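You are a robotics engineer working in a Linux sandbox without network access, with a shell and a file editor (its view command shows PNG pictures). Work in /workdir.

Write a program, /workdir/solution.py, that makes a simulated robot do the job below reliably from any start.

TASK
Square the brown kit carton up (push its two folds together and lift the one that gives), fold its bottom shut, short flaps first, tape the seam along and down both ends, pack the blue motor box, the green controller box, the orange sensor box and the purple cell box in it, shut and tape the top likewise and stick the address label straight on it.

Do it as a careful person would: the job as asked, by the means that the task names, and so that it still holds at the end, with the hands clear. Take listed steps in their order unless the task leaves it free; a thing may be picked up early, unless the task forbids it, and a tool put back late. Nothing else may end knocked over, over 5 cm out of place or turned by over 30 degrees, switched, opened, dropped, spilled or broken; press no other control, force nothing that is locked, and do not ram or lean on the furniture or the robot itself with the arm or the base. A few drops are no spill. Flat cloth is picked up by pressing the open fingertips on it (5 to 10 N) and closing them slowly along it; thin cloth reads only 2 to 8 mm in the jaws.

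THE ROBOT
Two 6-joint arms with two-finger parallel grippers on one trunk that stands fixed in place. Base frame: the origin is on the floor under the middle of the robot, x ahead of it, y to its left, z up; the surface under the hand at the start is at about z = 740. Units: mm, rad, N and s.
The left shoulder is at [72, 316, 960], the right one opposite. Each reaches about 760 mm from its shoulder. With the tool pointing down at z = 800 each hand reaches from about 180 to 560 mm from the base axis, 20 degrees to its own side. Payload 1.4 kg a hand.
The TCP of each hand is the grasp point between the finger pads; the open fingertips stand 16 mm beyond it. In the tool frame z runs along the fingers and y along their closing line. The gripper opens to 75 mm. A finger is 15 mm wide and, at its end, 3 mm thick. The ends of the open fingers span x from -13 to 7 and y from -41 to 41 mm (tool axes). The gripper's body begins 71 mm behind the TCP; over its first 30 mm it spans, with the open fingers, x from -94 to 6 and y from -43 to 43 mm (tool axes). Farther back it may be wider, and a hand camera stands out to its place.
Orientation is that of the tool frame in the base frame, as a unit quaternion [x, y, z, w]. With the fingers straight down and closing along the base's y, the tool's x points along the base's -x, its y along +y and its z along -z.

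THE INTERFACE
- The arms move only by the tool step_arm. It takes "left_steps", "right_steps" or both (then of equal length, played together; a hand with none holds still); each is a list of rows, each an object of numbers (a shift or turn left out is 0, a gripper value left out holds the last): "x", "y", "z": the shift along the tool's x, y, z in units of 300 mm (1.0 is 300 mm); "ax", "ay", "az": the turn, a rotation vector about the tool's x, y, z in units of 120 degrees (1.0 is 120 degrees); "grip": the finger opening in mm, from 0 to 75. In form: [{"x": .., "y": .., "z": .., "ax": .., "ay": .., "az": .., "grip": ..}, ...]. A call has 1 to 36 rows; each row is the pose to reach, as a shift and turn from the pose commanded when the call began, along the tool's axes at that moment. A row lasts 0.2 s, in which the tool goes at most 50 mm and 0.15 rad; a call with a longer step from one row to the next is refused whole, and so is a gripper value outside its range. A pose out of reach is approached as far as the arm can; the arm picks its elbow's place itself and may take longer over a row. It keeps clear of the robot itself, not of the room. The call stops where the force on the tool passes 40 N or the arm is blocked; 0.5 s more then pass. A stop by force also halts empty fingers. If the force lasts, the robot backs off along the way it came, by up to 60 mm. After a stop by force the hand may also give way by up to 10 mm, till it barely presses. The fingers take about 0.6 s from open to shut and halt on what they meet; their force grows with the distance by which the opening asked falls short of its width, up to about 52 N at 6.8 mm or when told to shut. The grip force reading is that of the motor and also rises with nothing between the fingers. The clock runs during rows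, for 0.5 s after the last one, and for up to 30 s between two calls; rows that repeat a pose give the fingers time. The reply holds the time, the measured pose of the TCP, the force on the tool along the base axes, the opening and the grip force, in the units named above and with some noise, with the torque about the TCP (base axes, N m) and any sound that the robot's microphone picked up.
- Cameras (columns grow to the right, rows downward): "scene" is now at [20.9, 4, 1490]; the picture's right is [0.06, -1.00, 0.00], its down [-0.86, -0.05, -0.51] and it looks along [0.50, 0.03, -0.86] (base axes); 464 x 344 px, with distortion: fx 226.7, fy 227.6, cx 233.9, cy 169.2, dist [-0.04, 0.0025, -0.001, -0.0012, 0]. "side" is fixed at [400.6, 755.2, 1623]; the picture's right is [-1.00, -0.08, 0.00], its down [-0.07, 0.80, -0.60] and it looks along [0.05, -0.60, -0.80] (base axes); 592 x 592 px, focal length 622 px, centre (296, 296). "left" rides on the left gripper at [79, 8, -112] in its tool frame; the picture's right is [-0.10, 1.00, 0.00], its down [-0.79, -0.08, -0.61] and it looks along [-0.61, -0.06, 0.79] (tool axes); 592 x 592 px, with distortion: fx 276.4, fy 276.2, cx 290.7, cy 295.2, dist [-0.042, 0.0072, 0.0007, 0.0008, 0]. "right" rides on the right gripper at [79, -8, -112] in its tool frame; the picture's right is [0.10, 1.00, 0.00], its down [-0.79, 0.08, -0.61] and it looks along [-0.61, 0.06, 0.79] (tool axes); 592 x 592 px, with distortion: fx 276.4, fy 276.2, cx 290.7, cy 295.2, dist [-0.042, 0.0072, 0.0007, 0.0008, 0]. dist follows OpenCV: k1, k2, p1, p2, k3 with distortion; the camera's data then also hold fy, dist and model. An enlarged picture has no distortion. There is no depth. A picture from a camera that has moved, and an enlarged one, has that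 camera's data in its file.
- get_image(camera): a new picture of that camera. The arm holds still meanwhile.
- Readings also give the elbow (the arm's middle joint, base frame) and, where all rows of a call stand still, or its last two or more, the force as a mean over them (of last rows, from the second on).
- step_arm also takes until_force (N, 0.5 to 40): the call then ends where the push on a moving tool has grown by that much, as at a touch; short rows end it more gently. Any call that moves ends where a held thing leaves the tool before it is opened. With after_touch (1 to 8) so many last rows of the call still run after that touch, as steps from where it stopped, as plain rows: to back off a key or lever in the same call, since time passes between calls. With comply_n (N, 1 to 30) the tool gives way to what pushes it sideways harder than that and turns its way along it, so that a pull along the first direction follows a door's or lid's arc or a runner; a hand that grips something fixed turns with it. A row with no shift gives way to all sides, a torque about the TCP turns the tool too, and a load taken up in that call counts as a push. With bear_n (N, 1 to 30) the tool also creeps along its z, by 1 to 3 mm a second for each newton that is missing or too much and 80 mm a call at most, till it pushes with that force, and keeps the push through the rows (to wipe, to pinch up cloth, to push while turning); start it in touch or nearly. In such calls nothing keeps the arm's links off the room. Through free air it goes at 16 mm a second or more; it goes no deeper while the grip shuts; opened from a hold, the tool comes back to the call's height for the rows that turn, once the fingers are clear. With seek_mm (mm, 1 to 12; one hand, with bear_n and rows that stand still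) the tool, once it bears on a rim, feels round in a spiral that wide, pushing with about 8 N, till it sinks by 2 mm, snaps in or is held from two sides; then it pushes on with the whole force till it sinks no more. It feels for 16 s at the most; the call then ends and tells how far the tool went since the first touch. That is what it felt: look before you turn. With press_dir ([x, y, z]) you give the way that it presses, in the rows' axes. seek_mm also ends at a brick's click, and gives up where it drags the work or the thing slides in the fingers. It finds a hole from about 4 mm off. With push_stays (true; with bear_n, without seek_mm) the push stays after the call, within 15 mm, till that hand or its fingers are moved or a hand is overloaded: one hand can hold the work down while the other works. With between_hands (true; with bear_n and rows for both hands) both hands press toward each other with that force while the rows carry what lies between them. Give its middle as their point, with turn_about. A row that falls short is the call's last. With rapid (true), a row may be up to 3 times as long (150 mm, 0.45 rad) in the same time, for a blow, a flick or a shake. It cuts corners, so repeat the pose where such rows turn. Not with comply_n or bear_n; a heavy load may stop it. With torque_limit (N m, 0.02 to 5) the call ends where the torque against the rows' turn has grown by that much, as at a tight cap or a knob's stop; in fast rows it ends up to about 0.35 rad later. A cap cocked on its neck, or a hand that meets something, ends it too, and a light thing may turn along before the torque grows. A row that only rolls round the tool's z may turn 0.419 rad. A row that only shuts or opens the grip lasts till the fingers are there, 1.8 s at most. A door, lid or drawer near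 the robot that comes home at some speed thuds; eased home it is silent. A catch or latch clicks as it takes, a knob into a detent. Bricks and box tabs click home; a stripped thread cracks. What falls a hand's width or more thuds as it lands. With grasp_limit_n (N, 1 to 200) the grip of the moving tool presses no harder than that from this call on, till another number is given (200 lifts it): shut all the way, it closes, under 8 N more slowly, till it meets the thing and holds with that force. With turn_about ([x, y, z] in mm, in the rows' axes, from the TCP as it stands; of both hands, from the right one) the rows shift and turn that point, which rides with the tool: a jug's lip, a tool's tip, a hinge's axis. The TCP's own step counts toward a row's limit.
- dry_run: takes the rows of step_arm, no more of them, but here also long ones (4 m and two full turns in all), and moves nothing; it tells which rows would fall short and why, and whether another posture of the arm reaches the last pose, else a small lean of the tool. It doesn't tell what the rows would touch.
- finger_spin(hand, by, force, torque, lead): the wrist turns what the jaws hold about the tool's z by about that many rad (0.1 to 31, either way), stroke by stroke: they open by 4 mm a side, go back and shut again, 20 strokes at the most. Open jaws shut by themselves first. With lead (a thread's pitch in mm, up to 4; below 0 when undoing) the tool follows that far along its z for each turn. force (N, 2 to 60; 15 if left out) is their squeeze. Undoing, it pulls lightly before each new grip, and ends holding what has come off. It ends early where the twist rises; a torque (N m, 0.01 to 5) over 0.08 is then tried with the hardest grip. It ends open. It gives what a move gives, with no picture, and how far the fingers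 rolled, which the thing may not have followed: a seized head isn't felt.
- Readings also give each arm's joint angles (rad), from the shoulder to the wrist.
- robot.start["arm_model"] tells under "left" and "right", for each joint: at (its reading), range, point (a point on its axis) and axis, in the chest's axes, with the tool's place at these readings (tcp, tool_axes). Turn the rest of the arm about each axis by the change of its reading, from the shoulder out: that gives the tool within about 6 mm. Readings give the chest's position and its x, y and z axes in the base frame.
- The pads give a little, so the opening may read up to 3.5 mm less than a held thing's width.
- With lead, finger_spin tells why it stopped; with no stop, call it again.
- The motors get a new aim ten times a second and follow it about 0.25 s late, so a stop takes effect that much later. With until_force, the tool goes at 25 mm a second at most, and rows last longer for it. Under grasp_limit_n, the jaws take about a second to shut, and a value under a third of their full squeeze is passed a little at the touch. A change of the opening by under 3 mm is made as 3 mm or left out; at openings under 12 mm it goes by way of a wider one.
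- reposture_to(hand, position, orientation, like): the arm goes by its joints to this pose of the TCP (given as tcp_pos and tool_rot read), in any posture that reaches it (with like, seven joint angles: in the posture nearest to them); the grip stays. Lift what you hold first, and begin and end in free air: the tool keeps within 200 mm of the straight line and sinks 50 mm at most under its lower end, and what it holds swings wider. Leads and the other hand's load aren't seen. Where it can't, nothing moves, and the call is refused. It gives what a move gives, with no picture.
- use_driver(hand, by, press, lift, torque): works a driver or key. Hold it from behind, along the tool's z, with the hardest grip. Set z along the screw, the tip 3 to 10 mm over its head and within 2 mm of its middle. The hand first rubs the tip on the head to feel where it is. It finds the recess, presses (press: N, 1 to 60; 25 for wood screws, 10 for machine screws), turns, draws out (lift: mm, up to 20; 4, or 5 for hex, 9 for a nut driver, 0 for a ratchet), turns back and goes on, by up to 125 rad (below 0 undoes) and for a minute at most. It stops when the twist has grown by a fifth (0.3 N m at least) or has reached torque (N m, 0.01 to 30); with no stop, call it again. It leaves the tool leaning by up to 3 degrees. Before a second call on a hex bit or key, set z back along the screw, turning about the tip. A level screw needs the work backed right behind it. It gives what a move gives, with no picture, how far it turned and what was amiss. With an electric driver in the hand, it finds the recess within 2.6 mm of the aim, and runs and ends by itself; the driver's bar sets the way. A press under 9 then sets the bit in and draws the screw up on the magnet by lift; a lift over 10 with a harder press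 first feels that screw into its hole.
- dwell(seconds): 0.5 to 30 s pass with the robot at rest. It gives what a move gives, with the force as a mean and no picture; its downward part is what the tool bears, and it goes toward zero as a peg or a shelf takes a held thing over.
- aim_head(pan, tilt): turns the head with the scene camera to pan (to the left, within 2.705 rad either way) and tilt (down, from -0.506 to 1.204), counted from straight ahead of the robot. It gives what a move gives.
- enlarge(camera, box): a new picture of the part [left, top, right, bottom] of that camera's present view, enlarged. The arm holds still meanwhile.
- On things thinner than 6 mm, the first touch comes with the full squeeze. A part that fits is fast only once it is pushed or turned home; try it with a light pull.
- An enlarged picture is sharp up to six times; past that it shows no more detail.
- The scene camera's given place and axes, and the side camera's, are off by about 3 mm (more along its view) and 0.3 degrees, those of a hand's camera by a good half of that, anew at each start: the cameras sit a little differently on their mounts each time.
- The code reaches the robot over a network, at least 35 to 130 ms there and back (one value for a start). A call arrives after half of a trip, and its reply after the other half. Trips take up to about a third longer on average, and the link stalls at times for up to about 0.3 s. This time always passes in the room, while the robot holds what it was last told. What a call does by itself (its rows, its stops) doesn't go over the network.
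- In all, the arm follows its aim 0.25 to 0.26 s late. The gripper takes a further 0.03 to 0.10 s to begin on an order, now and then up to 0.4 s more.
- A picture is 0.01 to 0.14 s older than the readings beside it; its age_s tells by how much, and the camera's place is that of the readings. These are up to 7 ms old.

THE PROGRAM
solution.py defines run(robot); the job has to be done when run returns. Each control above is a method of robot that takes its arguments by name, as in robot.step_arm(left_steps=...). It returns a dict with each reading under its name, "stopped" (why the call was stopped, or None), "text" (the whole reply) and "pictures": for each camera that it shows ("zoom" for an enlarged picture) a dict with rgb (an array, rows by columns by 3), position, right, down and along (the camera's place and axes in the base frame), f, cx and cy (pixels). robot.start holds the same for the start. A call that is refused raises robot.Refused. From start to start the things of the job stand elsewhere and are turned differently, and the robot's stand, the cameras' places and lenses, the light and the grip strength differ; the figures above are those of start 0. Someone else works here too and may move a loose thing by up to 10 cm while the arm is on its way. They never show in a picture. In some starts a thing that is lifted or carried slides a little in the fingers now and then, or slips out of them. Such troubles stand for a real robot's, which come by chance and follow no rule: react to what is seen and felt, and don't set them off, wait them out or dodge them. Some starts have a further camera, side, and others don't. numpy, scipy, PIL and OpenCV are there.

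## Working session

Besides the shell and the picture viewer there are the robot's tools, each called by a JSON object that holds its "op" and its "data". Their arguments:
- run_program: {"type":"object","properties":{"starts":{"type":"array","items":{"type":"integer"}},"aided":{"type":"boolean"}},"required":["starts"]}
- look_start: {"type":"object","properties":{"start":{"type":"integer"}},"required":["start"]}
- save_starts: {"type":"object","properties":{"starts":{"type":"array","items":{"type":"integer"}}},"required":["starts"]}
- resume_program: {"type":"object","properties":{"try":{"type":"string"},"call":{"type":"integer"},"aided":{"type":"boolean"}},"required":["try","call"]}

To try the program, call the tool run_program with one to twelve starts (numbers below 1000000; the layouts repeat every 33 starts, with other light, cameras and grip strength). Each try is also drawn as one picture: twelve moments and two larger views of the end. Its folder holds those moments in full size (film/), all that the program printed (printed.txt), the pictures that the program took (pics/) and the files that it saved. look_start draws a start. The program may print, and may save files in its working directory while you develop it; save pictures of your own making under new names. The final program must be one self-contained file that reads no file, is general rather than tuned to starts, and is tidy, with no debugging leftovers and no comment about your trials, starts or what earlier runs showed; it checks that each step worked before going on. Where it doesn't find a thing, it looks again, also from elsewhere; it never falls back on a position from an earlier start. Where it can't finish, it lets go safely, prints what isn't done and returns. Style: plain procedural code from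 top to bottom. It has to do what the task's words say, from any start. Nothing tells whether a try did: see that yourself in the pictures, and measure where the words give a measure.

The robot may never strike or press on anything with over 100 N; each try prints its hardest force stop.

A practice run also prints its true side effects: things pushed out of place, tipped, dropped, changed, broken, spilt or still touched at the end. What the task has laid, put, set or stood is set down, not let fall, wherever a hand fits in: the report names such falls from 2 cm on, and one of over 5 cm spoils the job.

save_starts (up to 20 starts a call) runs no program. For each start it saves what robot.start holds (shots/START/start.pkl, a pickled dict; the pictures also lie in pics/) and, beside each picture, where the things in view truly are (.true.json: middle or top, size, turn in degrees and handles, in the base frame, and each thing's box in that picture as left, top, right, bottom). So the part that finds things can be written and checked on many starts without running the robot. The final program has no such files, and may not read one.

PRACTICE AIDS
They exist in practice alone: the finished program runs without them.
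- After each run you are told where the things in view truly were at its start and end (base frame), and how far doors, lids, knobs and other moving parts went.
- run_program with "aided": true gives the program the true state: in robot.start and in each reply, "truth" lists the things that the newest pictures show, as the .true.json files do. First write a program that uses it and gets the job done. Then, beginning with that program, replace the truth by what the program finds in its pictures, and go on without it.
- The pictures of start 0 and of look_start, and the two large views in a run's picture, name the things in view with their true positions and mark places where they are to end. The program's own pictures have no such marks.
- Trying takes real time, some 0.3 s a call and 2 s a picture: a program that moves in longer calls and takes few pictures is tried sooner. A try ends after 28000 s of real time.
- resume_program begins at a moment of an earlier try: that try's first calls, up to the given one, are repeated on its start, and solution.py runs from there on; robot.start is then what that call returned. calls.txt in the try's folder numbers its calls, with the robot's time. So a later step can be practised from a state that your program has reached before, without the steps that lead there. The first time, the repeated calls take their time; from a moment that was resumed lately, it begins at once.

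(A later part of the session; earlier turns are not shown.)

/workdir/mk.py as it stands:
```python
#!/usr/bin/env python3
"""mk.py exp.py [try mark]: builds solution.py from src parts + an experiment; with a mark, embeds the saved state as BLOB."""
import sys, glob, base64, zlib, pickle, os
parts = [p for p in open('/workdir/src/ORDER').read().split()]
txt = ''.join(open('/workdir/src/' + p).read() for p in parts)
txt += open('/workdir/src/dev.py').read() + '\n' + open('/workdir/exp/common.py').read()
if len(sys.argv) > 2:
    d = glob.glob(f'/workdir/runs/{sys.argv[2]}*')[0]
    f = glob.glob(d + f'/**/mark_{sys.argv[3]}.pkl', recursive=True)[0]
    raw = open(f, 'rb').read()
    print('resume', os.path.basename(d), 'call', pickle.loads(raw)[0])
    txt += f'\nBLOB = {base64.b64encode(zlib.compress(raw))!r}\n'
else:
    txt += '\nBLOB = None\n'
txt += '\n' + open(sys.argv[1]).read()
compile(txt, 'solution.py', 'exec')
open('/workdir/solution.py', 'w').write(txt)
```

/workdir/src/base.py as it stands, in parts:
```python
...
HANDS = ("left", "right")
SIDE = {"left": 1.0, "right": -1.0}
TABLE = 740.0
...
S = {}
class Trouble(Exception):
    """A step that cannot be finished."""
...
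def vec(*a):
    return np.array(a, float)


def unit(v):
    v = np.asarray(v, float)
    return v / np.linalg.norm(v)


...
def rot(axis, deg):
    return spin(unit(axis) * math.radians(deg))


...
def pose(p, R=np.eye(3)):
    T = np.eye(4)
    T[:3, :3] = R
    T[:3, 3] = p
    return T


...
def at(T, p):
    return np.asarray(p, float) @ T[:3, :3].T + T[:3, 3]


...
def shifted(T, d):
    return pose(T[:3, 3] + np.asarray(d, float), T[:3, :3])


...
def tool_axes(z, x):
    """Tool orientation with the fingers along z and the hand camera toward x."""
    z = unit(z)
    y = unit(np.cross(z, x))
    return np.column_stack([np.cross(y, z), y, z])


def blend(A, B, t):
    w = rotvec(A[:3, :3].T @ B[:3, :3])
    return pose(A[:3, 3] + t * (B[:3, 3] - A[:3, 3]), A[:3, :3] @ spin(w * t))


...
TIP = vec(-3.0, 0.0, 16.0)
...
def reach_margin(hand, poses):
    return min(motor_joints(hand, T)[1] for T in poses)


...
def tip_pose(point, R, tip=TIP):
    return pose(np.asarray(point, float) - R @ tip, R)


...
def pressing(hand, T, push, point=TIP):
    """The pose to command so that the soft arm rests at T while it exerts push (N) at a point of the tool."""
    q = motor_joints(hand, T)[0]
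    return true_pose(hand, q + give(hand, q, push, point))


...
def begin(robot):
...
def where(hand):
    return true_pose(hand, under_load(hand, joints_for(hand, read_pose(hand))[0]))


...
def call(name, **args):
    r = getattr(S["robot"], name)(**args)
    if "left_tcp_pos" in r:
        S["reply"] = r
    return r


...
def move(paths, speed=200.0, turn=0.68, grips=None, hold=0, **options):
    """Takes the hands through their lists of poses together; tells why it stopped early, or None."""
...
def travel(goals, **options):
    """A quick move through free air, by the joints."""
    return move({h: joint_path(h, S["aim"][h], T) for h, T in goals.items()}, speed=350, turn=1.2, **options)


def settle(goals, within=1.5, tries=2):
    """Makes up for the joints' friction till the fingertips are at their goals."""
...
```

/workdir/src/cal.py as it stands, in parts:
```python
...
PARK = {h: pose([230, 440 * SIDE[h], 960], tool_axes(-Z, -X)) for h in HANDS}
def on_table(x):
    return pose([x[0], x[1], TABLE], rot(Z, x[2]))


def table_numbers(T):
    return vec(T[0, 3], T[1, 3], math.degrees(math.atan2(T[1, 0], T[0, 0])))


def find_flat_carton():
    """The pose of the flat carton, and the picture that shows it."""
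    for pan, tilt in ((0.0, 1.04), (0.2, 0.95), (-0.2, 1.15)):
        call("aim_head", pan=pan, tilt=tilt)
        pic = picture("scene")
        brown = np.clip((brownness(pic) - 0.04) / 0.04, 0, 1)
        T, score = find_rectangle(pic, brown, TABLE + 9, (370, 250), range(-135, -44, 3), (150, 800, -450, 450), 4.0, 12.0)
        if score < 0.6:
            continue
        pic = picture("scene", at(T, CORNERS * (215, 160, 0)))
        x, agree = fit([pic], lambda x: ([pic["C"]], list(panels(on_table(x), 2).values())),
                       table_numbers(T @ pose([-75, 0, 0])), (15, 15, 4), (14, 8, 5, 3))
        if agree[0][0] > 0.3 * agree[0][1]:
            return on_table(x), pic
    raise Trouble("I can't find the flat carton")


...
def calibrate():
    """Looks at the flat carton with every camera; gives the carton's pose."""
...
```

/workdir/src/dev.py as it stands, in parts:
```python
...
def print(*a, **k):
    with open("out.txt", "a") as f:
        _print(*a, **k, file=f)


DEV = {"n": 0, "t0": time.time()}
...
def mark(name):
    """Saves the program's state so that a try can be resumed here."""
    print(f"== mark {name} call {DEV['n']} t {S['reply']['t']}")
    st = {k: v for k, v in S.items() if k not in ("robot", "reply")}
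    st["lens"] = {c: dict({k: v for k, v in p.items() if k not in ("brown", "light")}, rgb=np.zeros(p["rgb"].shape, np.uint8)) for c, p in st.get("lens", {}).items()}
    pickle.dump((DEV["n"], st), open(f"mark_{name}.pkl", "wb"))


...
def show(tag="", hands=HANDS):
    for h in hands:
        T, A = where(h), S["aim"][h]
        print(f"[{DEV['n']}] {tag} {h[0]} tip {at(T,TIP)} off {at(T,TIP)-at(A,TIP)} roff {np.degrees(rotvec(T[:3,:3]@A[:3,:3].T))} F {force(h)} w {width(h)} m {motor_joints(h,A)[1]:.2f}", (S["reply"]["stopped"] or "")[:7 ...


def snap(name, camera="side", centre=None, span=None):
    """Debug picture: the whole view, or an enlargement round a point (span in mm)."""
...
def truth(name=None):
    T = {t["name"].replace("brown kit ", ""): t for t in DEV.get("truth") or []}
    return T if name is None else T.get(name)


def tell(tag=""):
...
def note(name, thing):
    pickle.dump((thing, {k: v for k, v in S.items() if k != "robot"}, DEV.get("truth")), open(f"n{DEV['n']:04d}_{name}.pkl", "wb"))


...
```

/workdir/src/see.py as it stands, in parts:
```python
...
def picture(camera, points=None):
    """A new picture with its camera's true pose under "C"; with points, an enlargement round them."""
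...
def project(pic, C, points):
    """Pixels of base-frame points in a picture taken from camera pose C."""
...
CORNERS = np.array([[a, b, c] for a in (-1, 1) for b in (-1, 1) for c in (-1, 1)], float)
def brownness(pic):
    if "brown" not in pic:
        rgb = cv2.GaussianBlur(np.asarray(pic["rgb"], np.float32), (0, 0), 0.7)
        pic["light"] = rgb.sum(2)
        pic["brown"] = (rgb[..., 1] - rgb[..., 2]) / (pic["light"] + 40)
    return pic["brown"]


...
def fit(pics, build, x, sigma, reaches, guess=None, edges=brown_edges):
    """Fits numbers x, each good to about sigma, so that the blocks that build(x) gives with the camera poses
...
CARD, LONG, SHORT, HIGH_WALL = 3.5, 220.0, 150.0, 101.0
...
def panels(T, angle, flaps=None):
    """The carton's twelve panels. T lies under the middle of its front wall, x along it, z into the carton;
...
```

View /workdir/v/a.png

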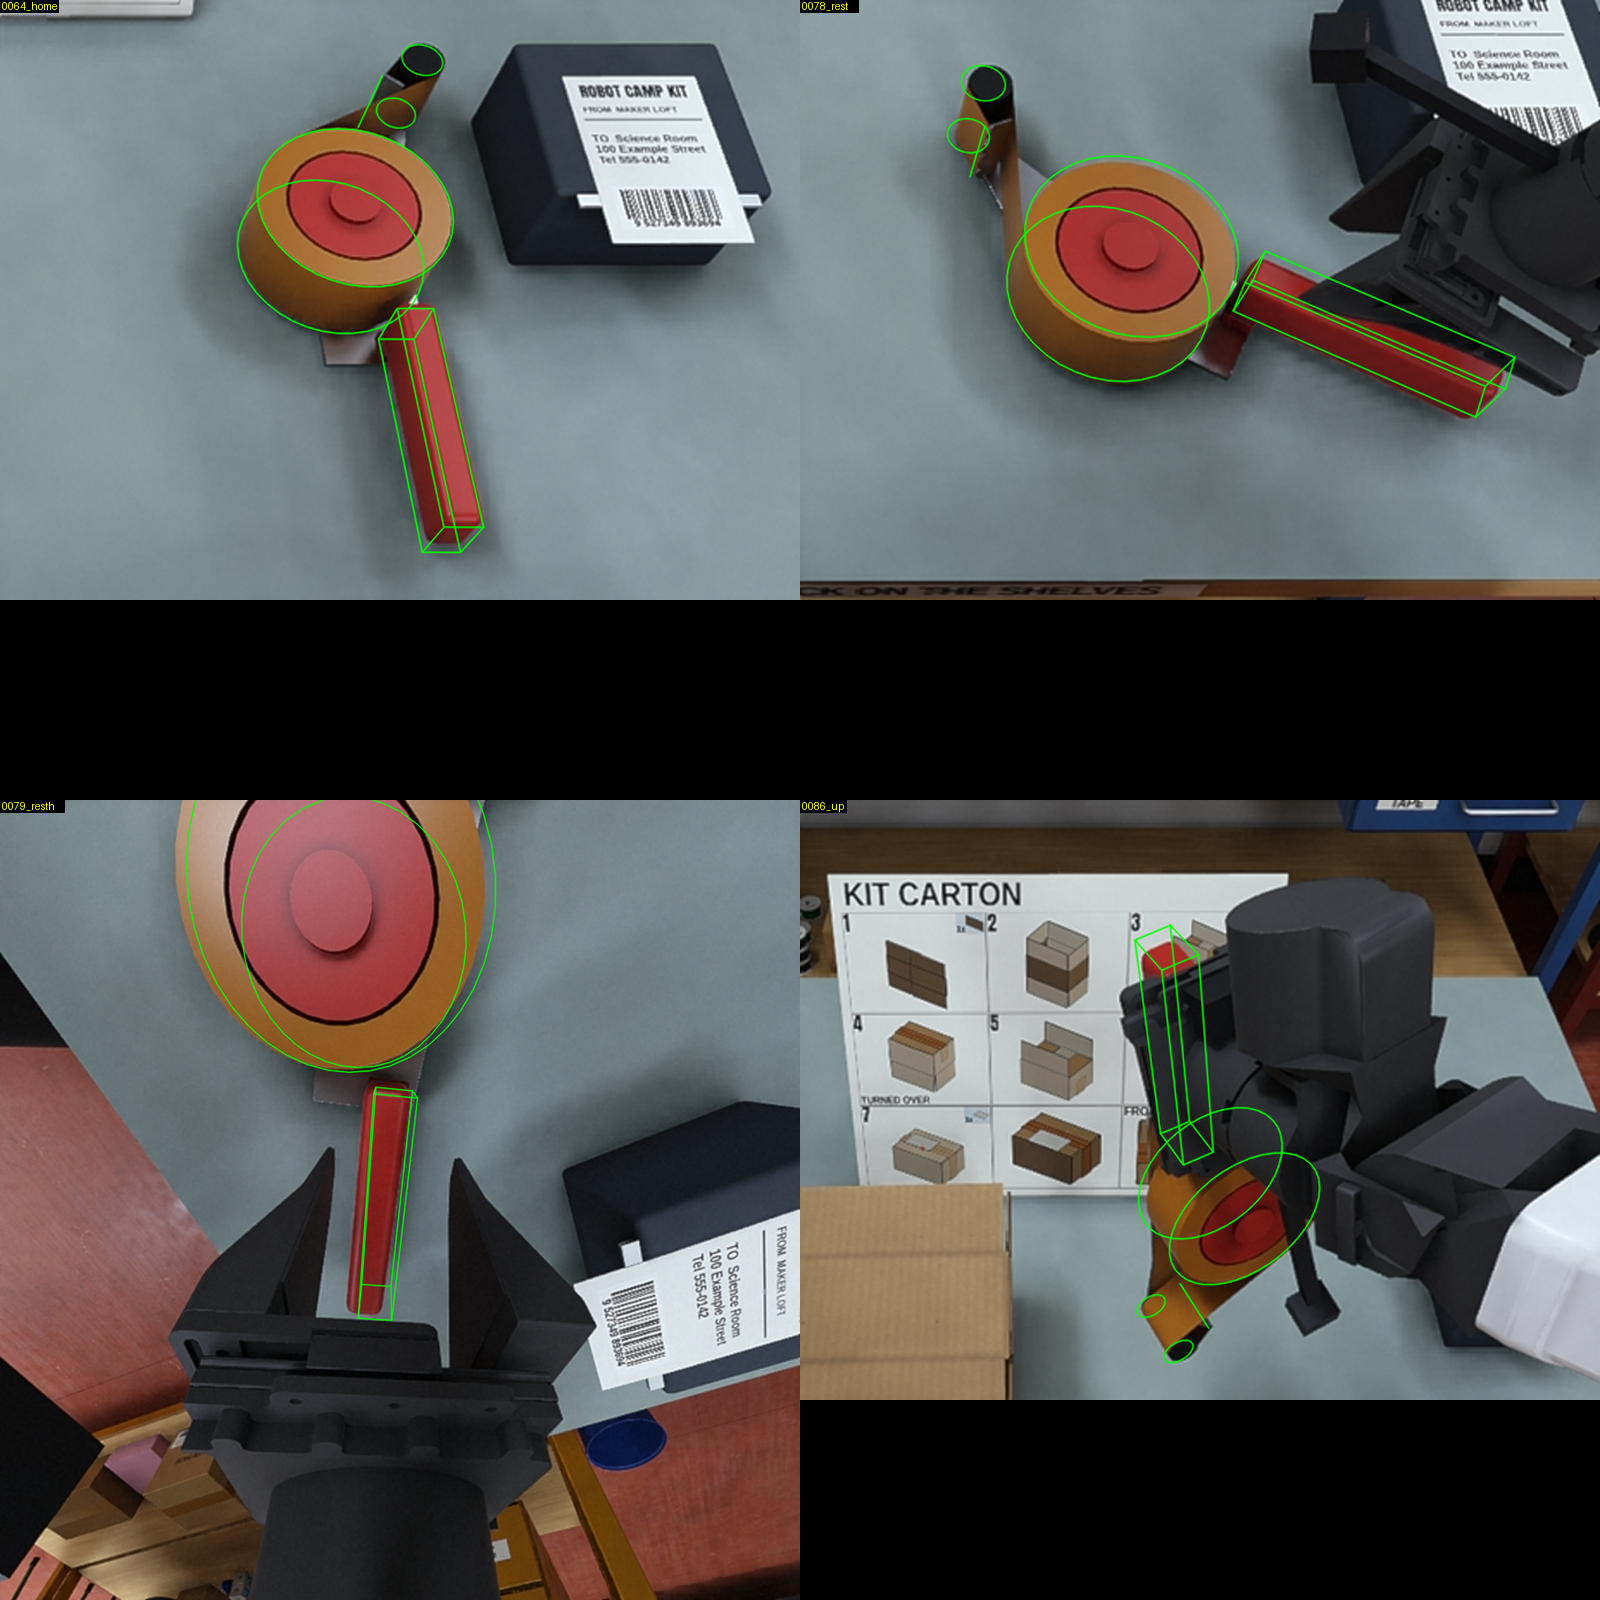

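```bash
cd /workdir; cat > src/carton.py <<'E'


# ---------------------------------------------------------------- finding the squared carton

STANCES = {"lying": 0, "bottom up": -90, "bottom away": 180, "upright": 90}
SHORT_FLAPS, LONG_FLAPS = ("left", "right"), ("front", "back")
BOTTOM, TOP = -1, 1


def carton_pose(stance, x):
    """The pose of the carton's middle from its x, y, turn and the angle between its walls."""
    lying = CARD + SHORT / 2 * math.sin(math.radians(x[3]))
    height = {"bottom up": HIGH_WALL / 2 + 77, "upright": (HIGH_WALL + CARD) / 2}.get(stance, lying)
    return pose([x[0], x[1], TABLE + height], rot(Z, x[2]) @ rot(X, STANCES[stance]))


def tube(stance, x, flaps=None):
    a = math.radians(x[3])
    foot = pose([-SHORT / 2 * math.cos(a), 0, -CARD - SHORT / 2 * math.sin(a)])
    return panels(carton_pose(stance, x) @ foot, x[3], S["flaps"] if flaps is None else flaps)


def silhouette(pic, blocks, scale):
    mask = np.zeros([n // scale for n in pic["rgb"].shape[:2]], np.uint8)
    for px in project(pic, pic["C"], np.array([at(T, CORNERS * half) for T, half in blocks])):
        cv2.fillConvexPoly(mask, cv2.convexHull(np.int32(((px + 0.5) / scale - 0.5) * 8)), 1, shift=3)
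    return mask > 0


def climb(score, x, steps, rounds=4):
    """Climbs to the best score near x with ever finer steps."""
    x, best = np.array(x, float), score(x)
    for size in 0.5 ** np.arange(rounds):
        for _ in range(12):
            before = best
            for d in np.diag(steps)[np.flatnonzero(steps)] * size:
                for trial in (x + d, x - d):
                    value = score(trial)
                    if value > best:
                        x, best = trial, value
                        break
            if best == before:
                break
    return x, best


def match_carton(pic, stance, x, rigid, widely):
    """The carton's numbers that fit a picture's brown best, and the share of its outline that is seen there."""
    h, w = pic["rgb"].shape[:2]
    brown = cv2.resize(np.clip((brownness(pic) - 0.055) / 0.015, -1, 1), (w // 2, h // 2), interpolation=cv2.INTER_AREA)

    def score(x):
        return brown[silhouette(pic, tube(stance, x).values(), 2)].sum() if 5 < x[3] < 136 else -1e9

    starts = [np.array(x, float)]
    if widely:
        starts += [x + vec(a, b, c, 0) for a in (-70, 70) for b in (-70, 70) for c in (-40, 0, 40)]
    x = max((climb(score, s, (16, 16, 8, 0 if rigid else 12), 3) for s in starts), key=lambda c: c[1])[0]
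    x, agree = fit([pic], lambda x: ([pic["C"]], list(tube(stance, x).values())), x, (10, 10, 5, 0.3 if rigid else 8), (8, 5, 3, 3))
    return x, agree[0][0] / max(1, agree[0][1])


def find_carton(stance, x, others=(), rigid=False):
    """Looks for the carton, which should be near x; gives its stance and its numbers."""
    travel(PARK)
    for tilt, span in ((1.04, 230), (0.95, 400), (1.15, 400)):
        if span > 230:
            call("aim_head", pan=0.0, tilt=tilt)
            picture("scene")
        pic = picture("scene", vec(x[0], x[1], TABLE + 110) + CORNERS * (span - 40, span, 110))
        note("carton", (pic, stance, x, dict(S["flaps"])))
        found = [(*match_carton(pic, stance, x, rigid, span > 230), stance)]
        if found[0][1] < 0.7:
            found += [(*match_carton(pic, s, x, rigid, True), s) for s in (stance, *others)]
        x2, share, stance2 = max(found, key=lambda f: f[1])
        report(stance2, x2, share)
        if share > 0.5:
            return stance2, x2
    raise Trouble("I can't find the carton")
E
cat > src/square.py <<'E'


# ---------------------------------------------------------------- squaring the carton up

EDGE = vec(6, 0, 16)
HALF = vec(LONG / 2 + CARD, SHORT / 2 + CARD)


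def heading(yaw):
    u = rot(Z, yaw) @ X
    return u, np.cross(Z, u)


def together(steps, **options):
    return move({h: [step[h] for step in steps] for h in steps[0]}, **options)


def leaning(u, inward):
    """Fingers down, leaning along u and closing along it, with the camera toward the robot."""
    return tool_axes(math.tan(math.radians(inward)) * u - Z, np.cross(u, Z))


def wall_pose(point, inward, dip, slant):
    """Both fingertips on a wall at a point: slant off the wall's plane, and in it dip below the way ahead."""
    ahead = np.cross(Z, inward) * -np.sign(inward[1])
    d = math.cos(math.radians(dip)) * ahead - math.sin(math.radians(dip)) * Z
    return tip_pose(point, tool_axes(math.cos(math.radians(slant)) * d + math.sin(math.radians(slant)) * inward, inward), EDGE)


def drag_flat(T, goal):
    """Draws the flat carton over the table with two fingertips on it."""
    points = {"left": vec(-70, -30, 8), "right": vec(110, -30, 12)}

    def on(T, h):
        return tip_pose(at(T, points[h]), leaning(T[:3, 0], 10 * SIDE[h]))

    way = {h: on(goal, h)[:3, 3] - on(T, h)[:3, 3] for h in HANDS}
    travel({h: shifted(on(T, h), 80 * Z) for h in HANDS}, grips={h: 0 for h in HANDS})
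    move({h: [shifted(on(T, h), 15 * Z), shifted(on(T, h), -3 * Z), pressing(h, on(T, h), -6 * Z)]
          + [pressing(h, on(blend(T, goal, t), h), -6 * Z + 3 * unit(way[h])) for t in (0.05, 0.5, 1)] for h in HANDS}, speed=100)
    move({h: [where(h), shifted(where(h), 80 * Z)] for h in HANDS})


def lift_fold(T, height):
    """Pushes the two folds together, lifts the right one and takes it over past the square, so that the carton stays up."""
    o, u = T[:3, 3], T[:3, 0]
    L, R = tip_pose(o - 118 * u, leaning(u, 35)), tip_pose(o + 268 * u + height * Z, leaning(u, -35))
    travel({"left": shifted(L, 90 * Z), "right": shifted(R, 90 * Z)}, grips={h: 0 for h in HANDS})
    move({"left": [shifted(L, 15 * Z), shifted(L, -5 * Z)], "right": [shifted(R, 15 * Z), R]}, speed=90)
    settle({"right": R}, 0.8)
    lag = (S["aim"]["right"][:3, 3] - R[:3, 3]) * Z
    L = tip_pose(at(where("left"), TIP), L[:3, :3])
    move({"left": pressing("left", L, -20 * Z), "right": pressing("right", shifted(R, lag - 14 * u), -3 * u)}, speed=70)
    fold, stop = at(where("right"), TIP), at(L, TIP)
    show('touch'); print('fold',(fold-o)@T[:3,:3],'stop',(stop-o)@T[:3,:3])

    def arc(angle, push):
        point = fold - SHORT * u + SHORT * (rot(np.cross(u, Z), angle) @ u) - min(5, angle / 2.4) * Z
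        return pressing("right", tip_pose(point, R[:3, :3]), push if np.ndim(push) else push * unit(stop - point))

    def both(angle, push):
        return {"left": pressing("left", L, push / 2 * u - (12 + push / 3) * Z), "right": arc(angle, push)}

    for steps in (((0, 30), (4.5, 32)), ((8, 28), (13, 18), (25, 11)), ((45, 7), (70, 6), (92, 5))):
        if together([both(*step) for step in steps], speed=90):
            return
        show(f'arc{steps[-1]}')
        if (at(where("right"), TIP) - at(S["aim"]["right"], TIP)) @ u < steps[-1][1] * 0.9:
            return
    fold = at(where("right"), TIP) + SHORT * (u - Z) + 2.6 * u + 5 * Z
    move({"left": pressing("left", L, 3 * u - 10 * Z), "right": [arc(98, -4.5 * u - 4 * Z), arc(98, -3 * u - 14 * Z)]}, speed=70)
    L = where("left")
    move({"left": [L, shifted(L, 30 * Z - 20 * u), shifted(L, 150 * Z - 150 * u)]}, speed=150)
    move({"right": [arc(angle, -2 * u - 12 * Z) for angle in (110, 122, 133)]}, speed=70)
    show('over',['right'])
    call("dwell", seconds=6)
    move({"right": [arc(133, 0 * Z)] + [shifted(arc(angle, 0 * Z), 6 * Z) for angle in (120, 105, 90)]}, speed=80)


def hands_up(height=70):
    """Takes both hands off what they touch, up and outward."""
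    move({h: [where(h), shifted(where(h), height * Z + 0.3 * height * SIDE[h] * Y)] for h in HANDS}, speed=150)


def push_lying(x, goal_y):
    """Pushes the lying carton sideways by the foot of a wall."""
    u, w = heading(x[2])
    hand = "left" if goal_y < x[1] else "right"
    foot = vec(x[0], x[1], TABLE + 12) - SHORT / 2 * math.cos(math.radians(x[3])) * u

    def beside(middle, u, gap):
        return wall_pose(middle - SIDE[hand] * (HALF[0] + gap) * u, SIDE[hand] * u, 90, 42)

    end = vec(x[0], goal_y, foot[2])
    travel({hand: shifted(beside(foot, u, 45), 170 * Z)}, grips={hand: 70})
    move({hand: [shifted(beside(foot, u, 45), 45 * Z), beside(foot, u, 12), beside(foot, u, -5), beside(end, -Y, -6),
                 beside(end, -Y, 20), shifted(beside(end, -Y, 50), 170 * Z)]}, speed=120)
E
cat > src/turn.py <<'E'


# ---------------------------------------------------------------- turning the carton over

def quarter_turn(stance, x, goal, above, ahead, squeeze=10.0, opening=55, slant=48):
    """Takes the carton between the hands by its end walls and turns its near side up."""
    following = list(STANCES)[(list(STANCES).index(stance) + 1) % 4]
    start, end = carton_pose(stance, x)[:3, 3], carton_pose(following, [*goal, -90, 90])[:3, 3]
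    start = start + above / math.tan(math.radians(x[3])) * heading(x[2])[0] * (stance == "lying")

    def grip_at(hand, t, dip, aloft=False, gap=0.0, push=0.0):
        u, w = heading(x[2] + (-90 - x[2]) * t)
        middle = start + (end - start) * t
        if aloft:
            middle[2] = TABLE + 162
        point = middle + rot(-u, 90 * t) @ (above * Z + ahead * w) - SIDE[hand] * (HALF[0] + gap) * u
        return pressing(hand, wall_pose(point, SIDE[hand] * u, dip + 90 * t, slant + push / 2), push * SIDE[hand] * u + aloft * Z, EDGE)

    def margin(hand, dip):
        return reach_margin(hand, [grip_at(hand, t, dip, aloft, 0, squeeze) for t in (0, 0.5, 1) for aloft in (False, True)])

    dips = {h: max(range(10, 41, 2), key=lambda dip: margin(h, dip)) for h in HANDS}
    print('dips',dips,[round(margin(h,dips[h]),2) for h in HANDS])

    def both(t, aloft=False, gap=0.0, push=0.0, up=0.0, dip=0.0):
        return {h: shifted(grip_at(h, t, dips[h] + dip, aloft, gap, push), up * Z) for h in HANDS}

    travel(both(0, gap=55, up=70, dip=10), grips={h: opening for h in HANDS})
    together([both(0, gap=45, up=5), both(0, gap=20)], speed=120)
    settle(both(0, gap=20), 2.5)
    together([both(0), both(0, push=squeeze)], speed=70); show('squeezed')
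    together([both(0, True, push=squeeze)], speed=80); show('lifted')
    for ts in np.split(np.linspace(0, 1, 7)[1:], 3):
        together([both(t, True, push=squeeze) for t in ts], speed=120); show('turned'); snap('tu'); tell()
        if np.linalg.norm(at(where("left"), EDGE) - at(where("right"), EDGE)) < 2 * HALF[0] - 22:
            print('LOST'); hands_up(); return
    together([both(1, push=squeeze, up=-3)], speed=60)
    together([both(1), both(1, gap=20, dip=-5), both(1, gap=50, up=80, dip=-25)], speed=100)
E
echo base.py see.py cal.py carton.py square.py turn.py > src/ORDER
cat >> src/dev.py <<'E'


def true_carton():
    """(stance, numbers, flaps) from the truth of the panels in view."""
    from scipy.optimize import least_squares
    T = truth(); obs = {}; flaps = dict(S.get("flaps", {})); ang = None
    for n, t in T.items():
        w = n.split()
        if n == "carton": obs["front"] = t["centre"]
        elif w[0] == "carton" and w[-1] == "wall": obs[w[1]] = t["centre"]; ang = t["now"] if w[1] != "back" else 180 - t["now"]
        elif w[0] == "carton" and w[-1] == "flap":
            k = (w[1], -1 if w[2] == "bottom" else 1); obs[k] = t["centre"]; flaps[k] = t["now"]
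    if len(obs) < 3: return None
    c = np.mean(list(obs.values()), 0); best = None
    for st in STANCES:
        for yaw in (-90, 90):
            def f(x):
                B = tube(st, x, flaps)
                return np.concatenate([B[k][0][:3, 3] - v for k, v in obs.items()] + [[0 if ang is None else 3 * (x[3] - ang)]])
            r = least_squares(f, [c[0], c[1], yaw, ang or 90], max_nfev=12)
            if best is None or r.cost < best[0]: best = (r.cost, st, r.x, yaw)
    return best[1], best[2], flaps, math.sqrt(2 * best[0] / len(obs))


def report(stance, x, share):
    t = true_carton() if DEV.get("truth") else None
    print(f"[{DEV['n']}] SEEN {stance} {x} share {share:.2f}", f"TRUE {t[0]} {t[1]} rms {t[3]:.1f} err {x - t[1]}" if t else "")
E
python3 - <<'E'
s=open('/workdir/exp/common.py').read()
print(s.count('EDGE=vec'))
E
cat > exp/p1.py <<'E'
def run(robot):
    begin(robot); S['flaps']={}
    T=calibrate(); print('flat',table_numbers(T)); tell()
    travel(PARK); picture('scene')
    b=truth('order board'); g=truth('red tape gun')
    left=at(pose(b['centre'],rot(Z,b['yaw'])),CORNERS*np.array(b['size'])/2)[:,1].min(); right=g['centre'][1]+64
    mid=(left+right)/2; S['work']=vec(440,np.clip(mid,-20,50)); goal=on_table([440,min(mid+87,130),-90]); print('gap',left,right,S['work'],table_numbers(goal))
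    mark('cal')
    drag_flat(T,goal); travel(PARK)
    T=find_flat_carton()[0]; print('flat',table_numbers(T)); tell()
    mark('slid')
    lift_fold(T,8); hands_up()
    st,x=find_carton('lying',np.r_[table_numbers(T),88]); tell()
    S['x']=x; mark('up')
    if x[3]<60: return
    push_lying(x,S['work'][1])
    st,x=find_carton('lying',vec(x[0],S['work'][1],-90,x[3])); tell()
    S['x']=x; mark('lying')
    quarter_turn('lying',x,S['work']-(15,0),32,0)
    st,x=find_carton('bottom up',vec(*(S['work']-(15,0)),-90,90),['lying']); tell()
    S['x']=x; mark('stand')
E
./mk.py exp/p1.py
```

```text
1
```

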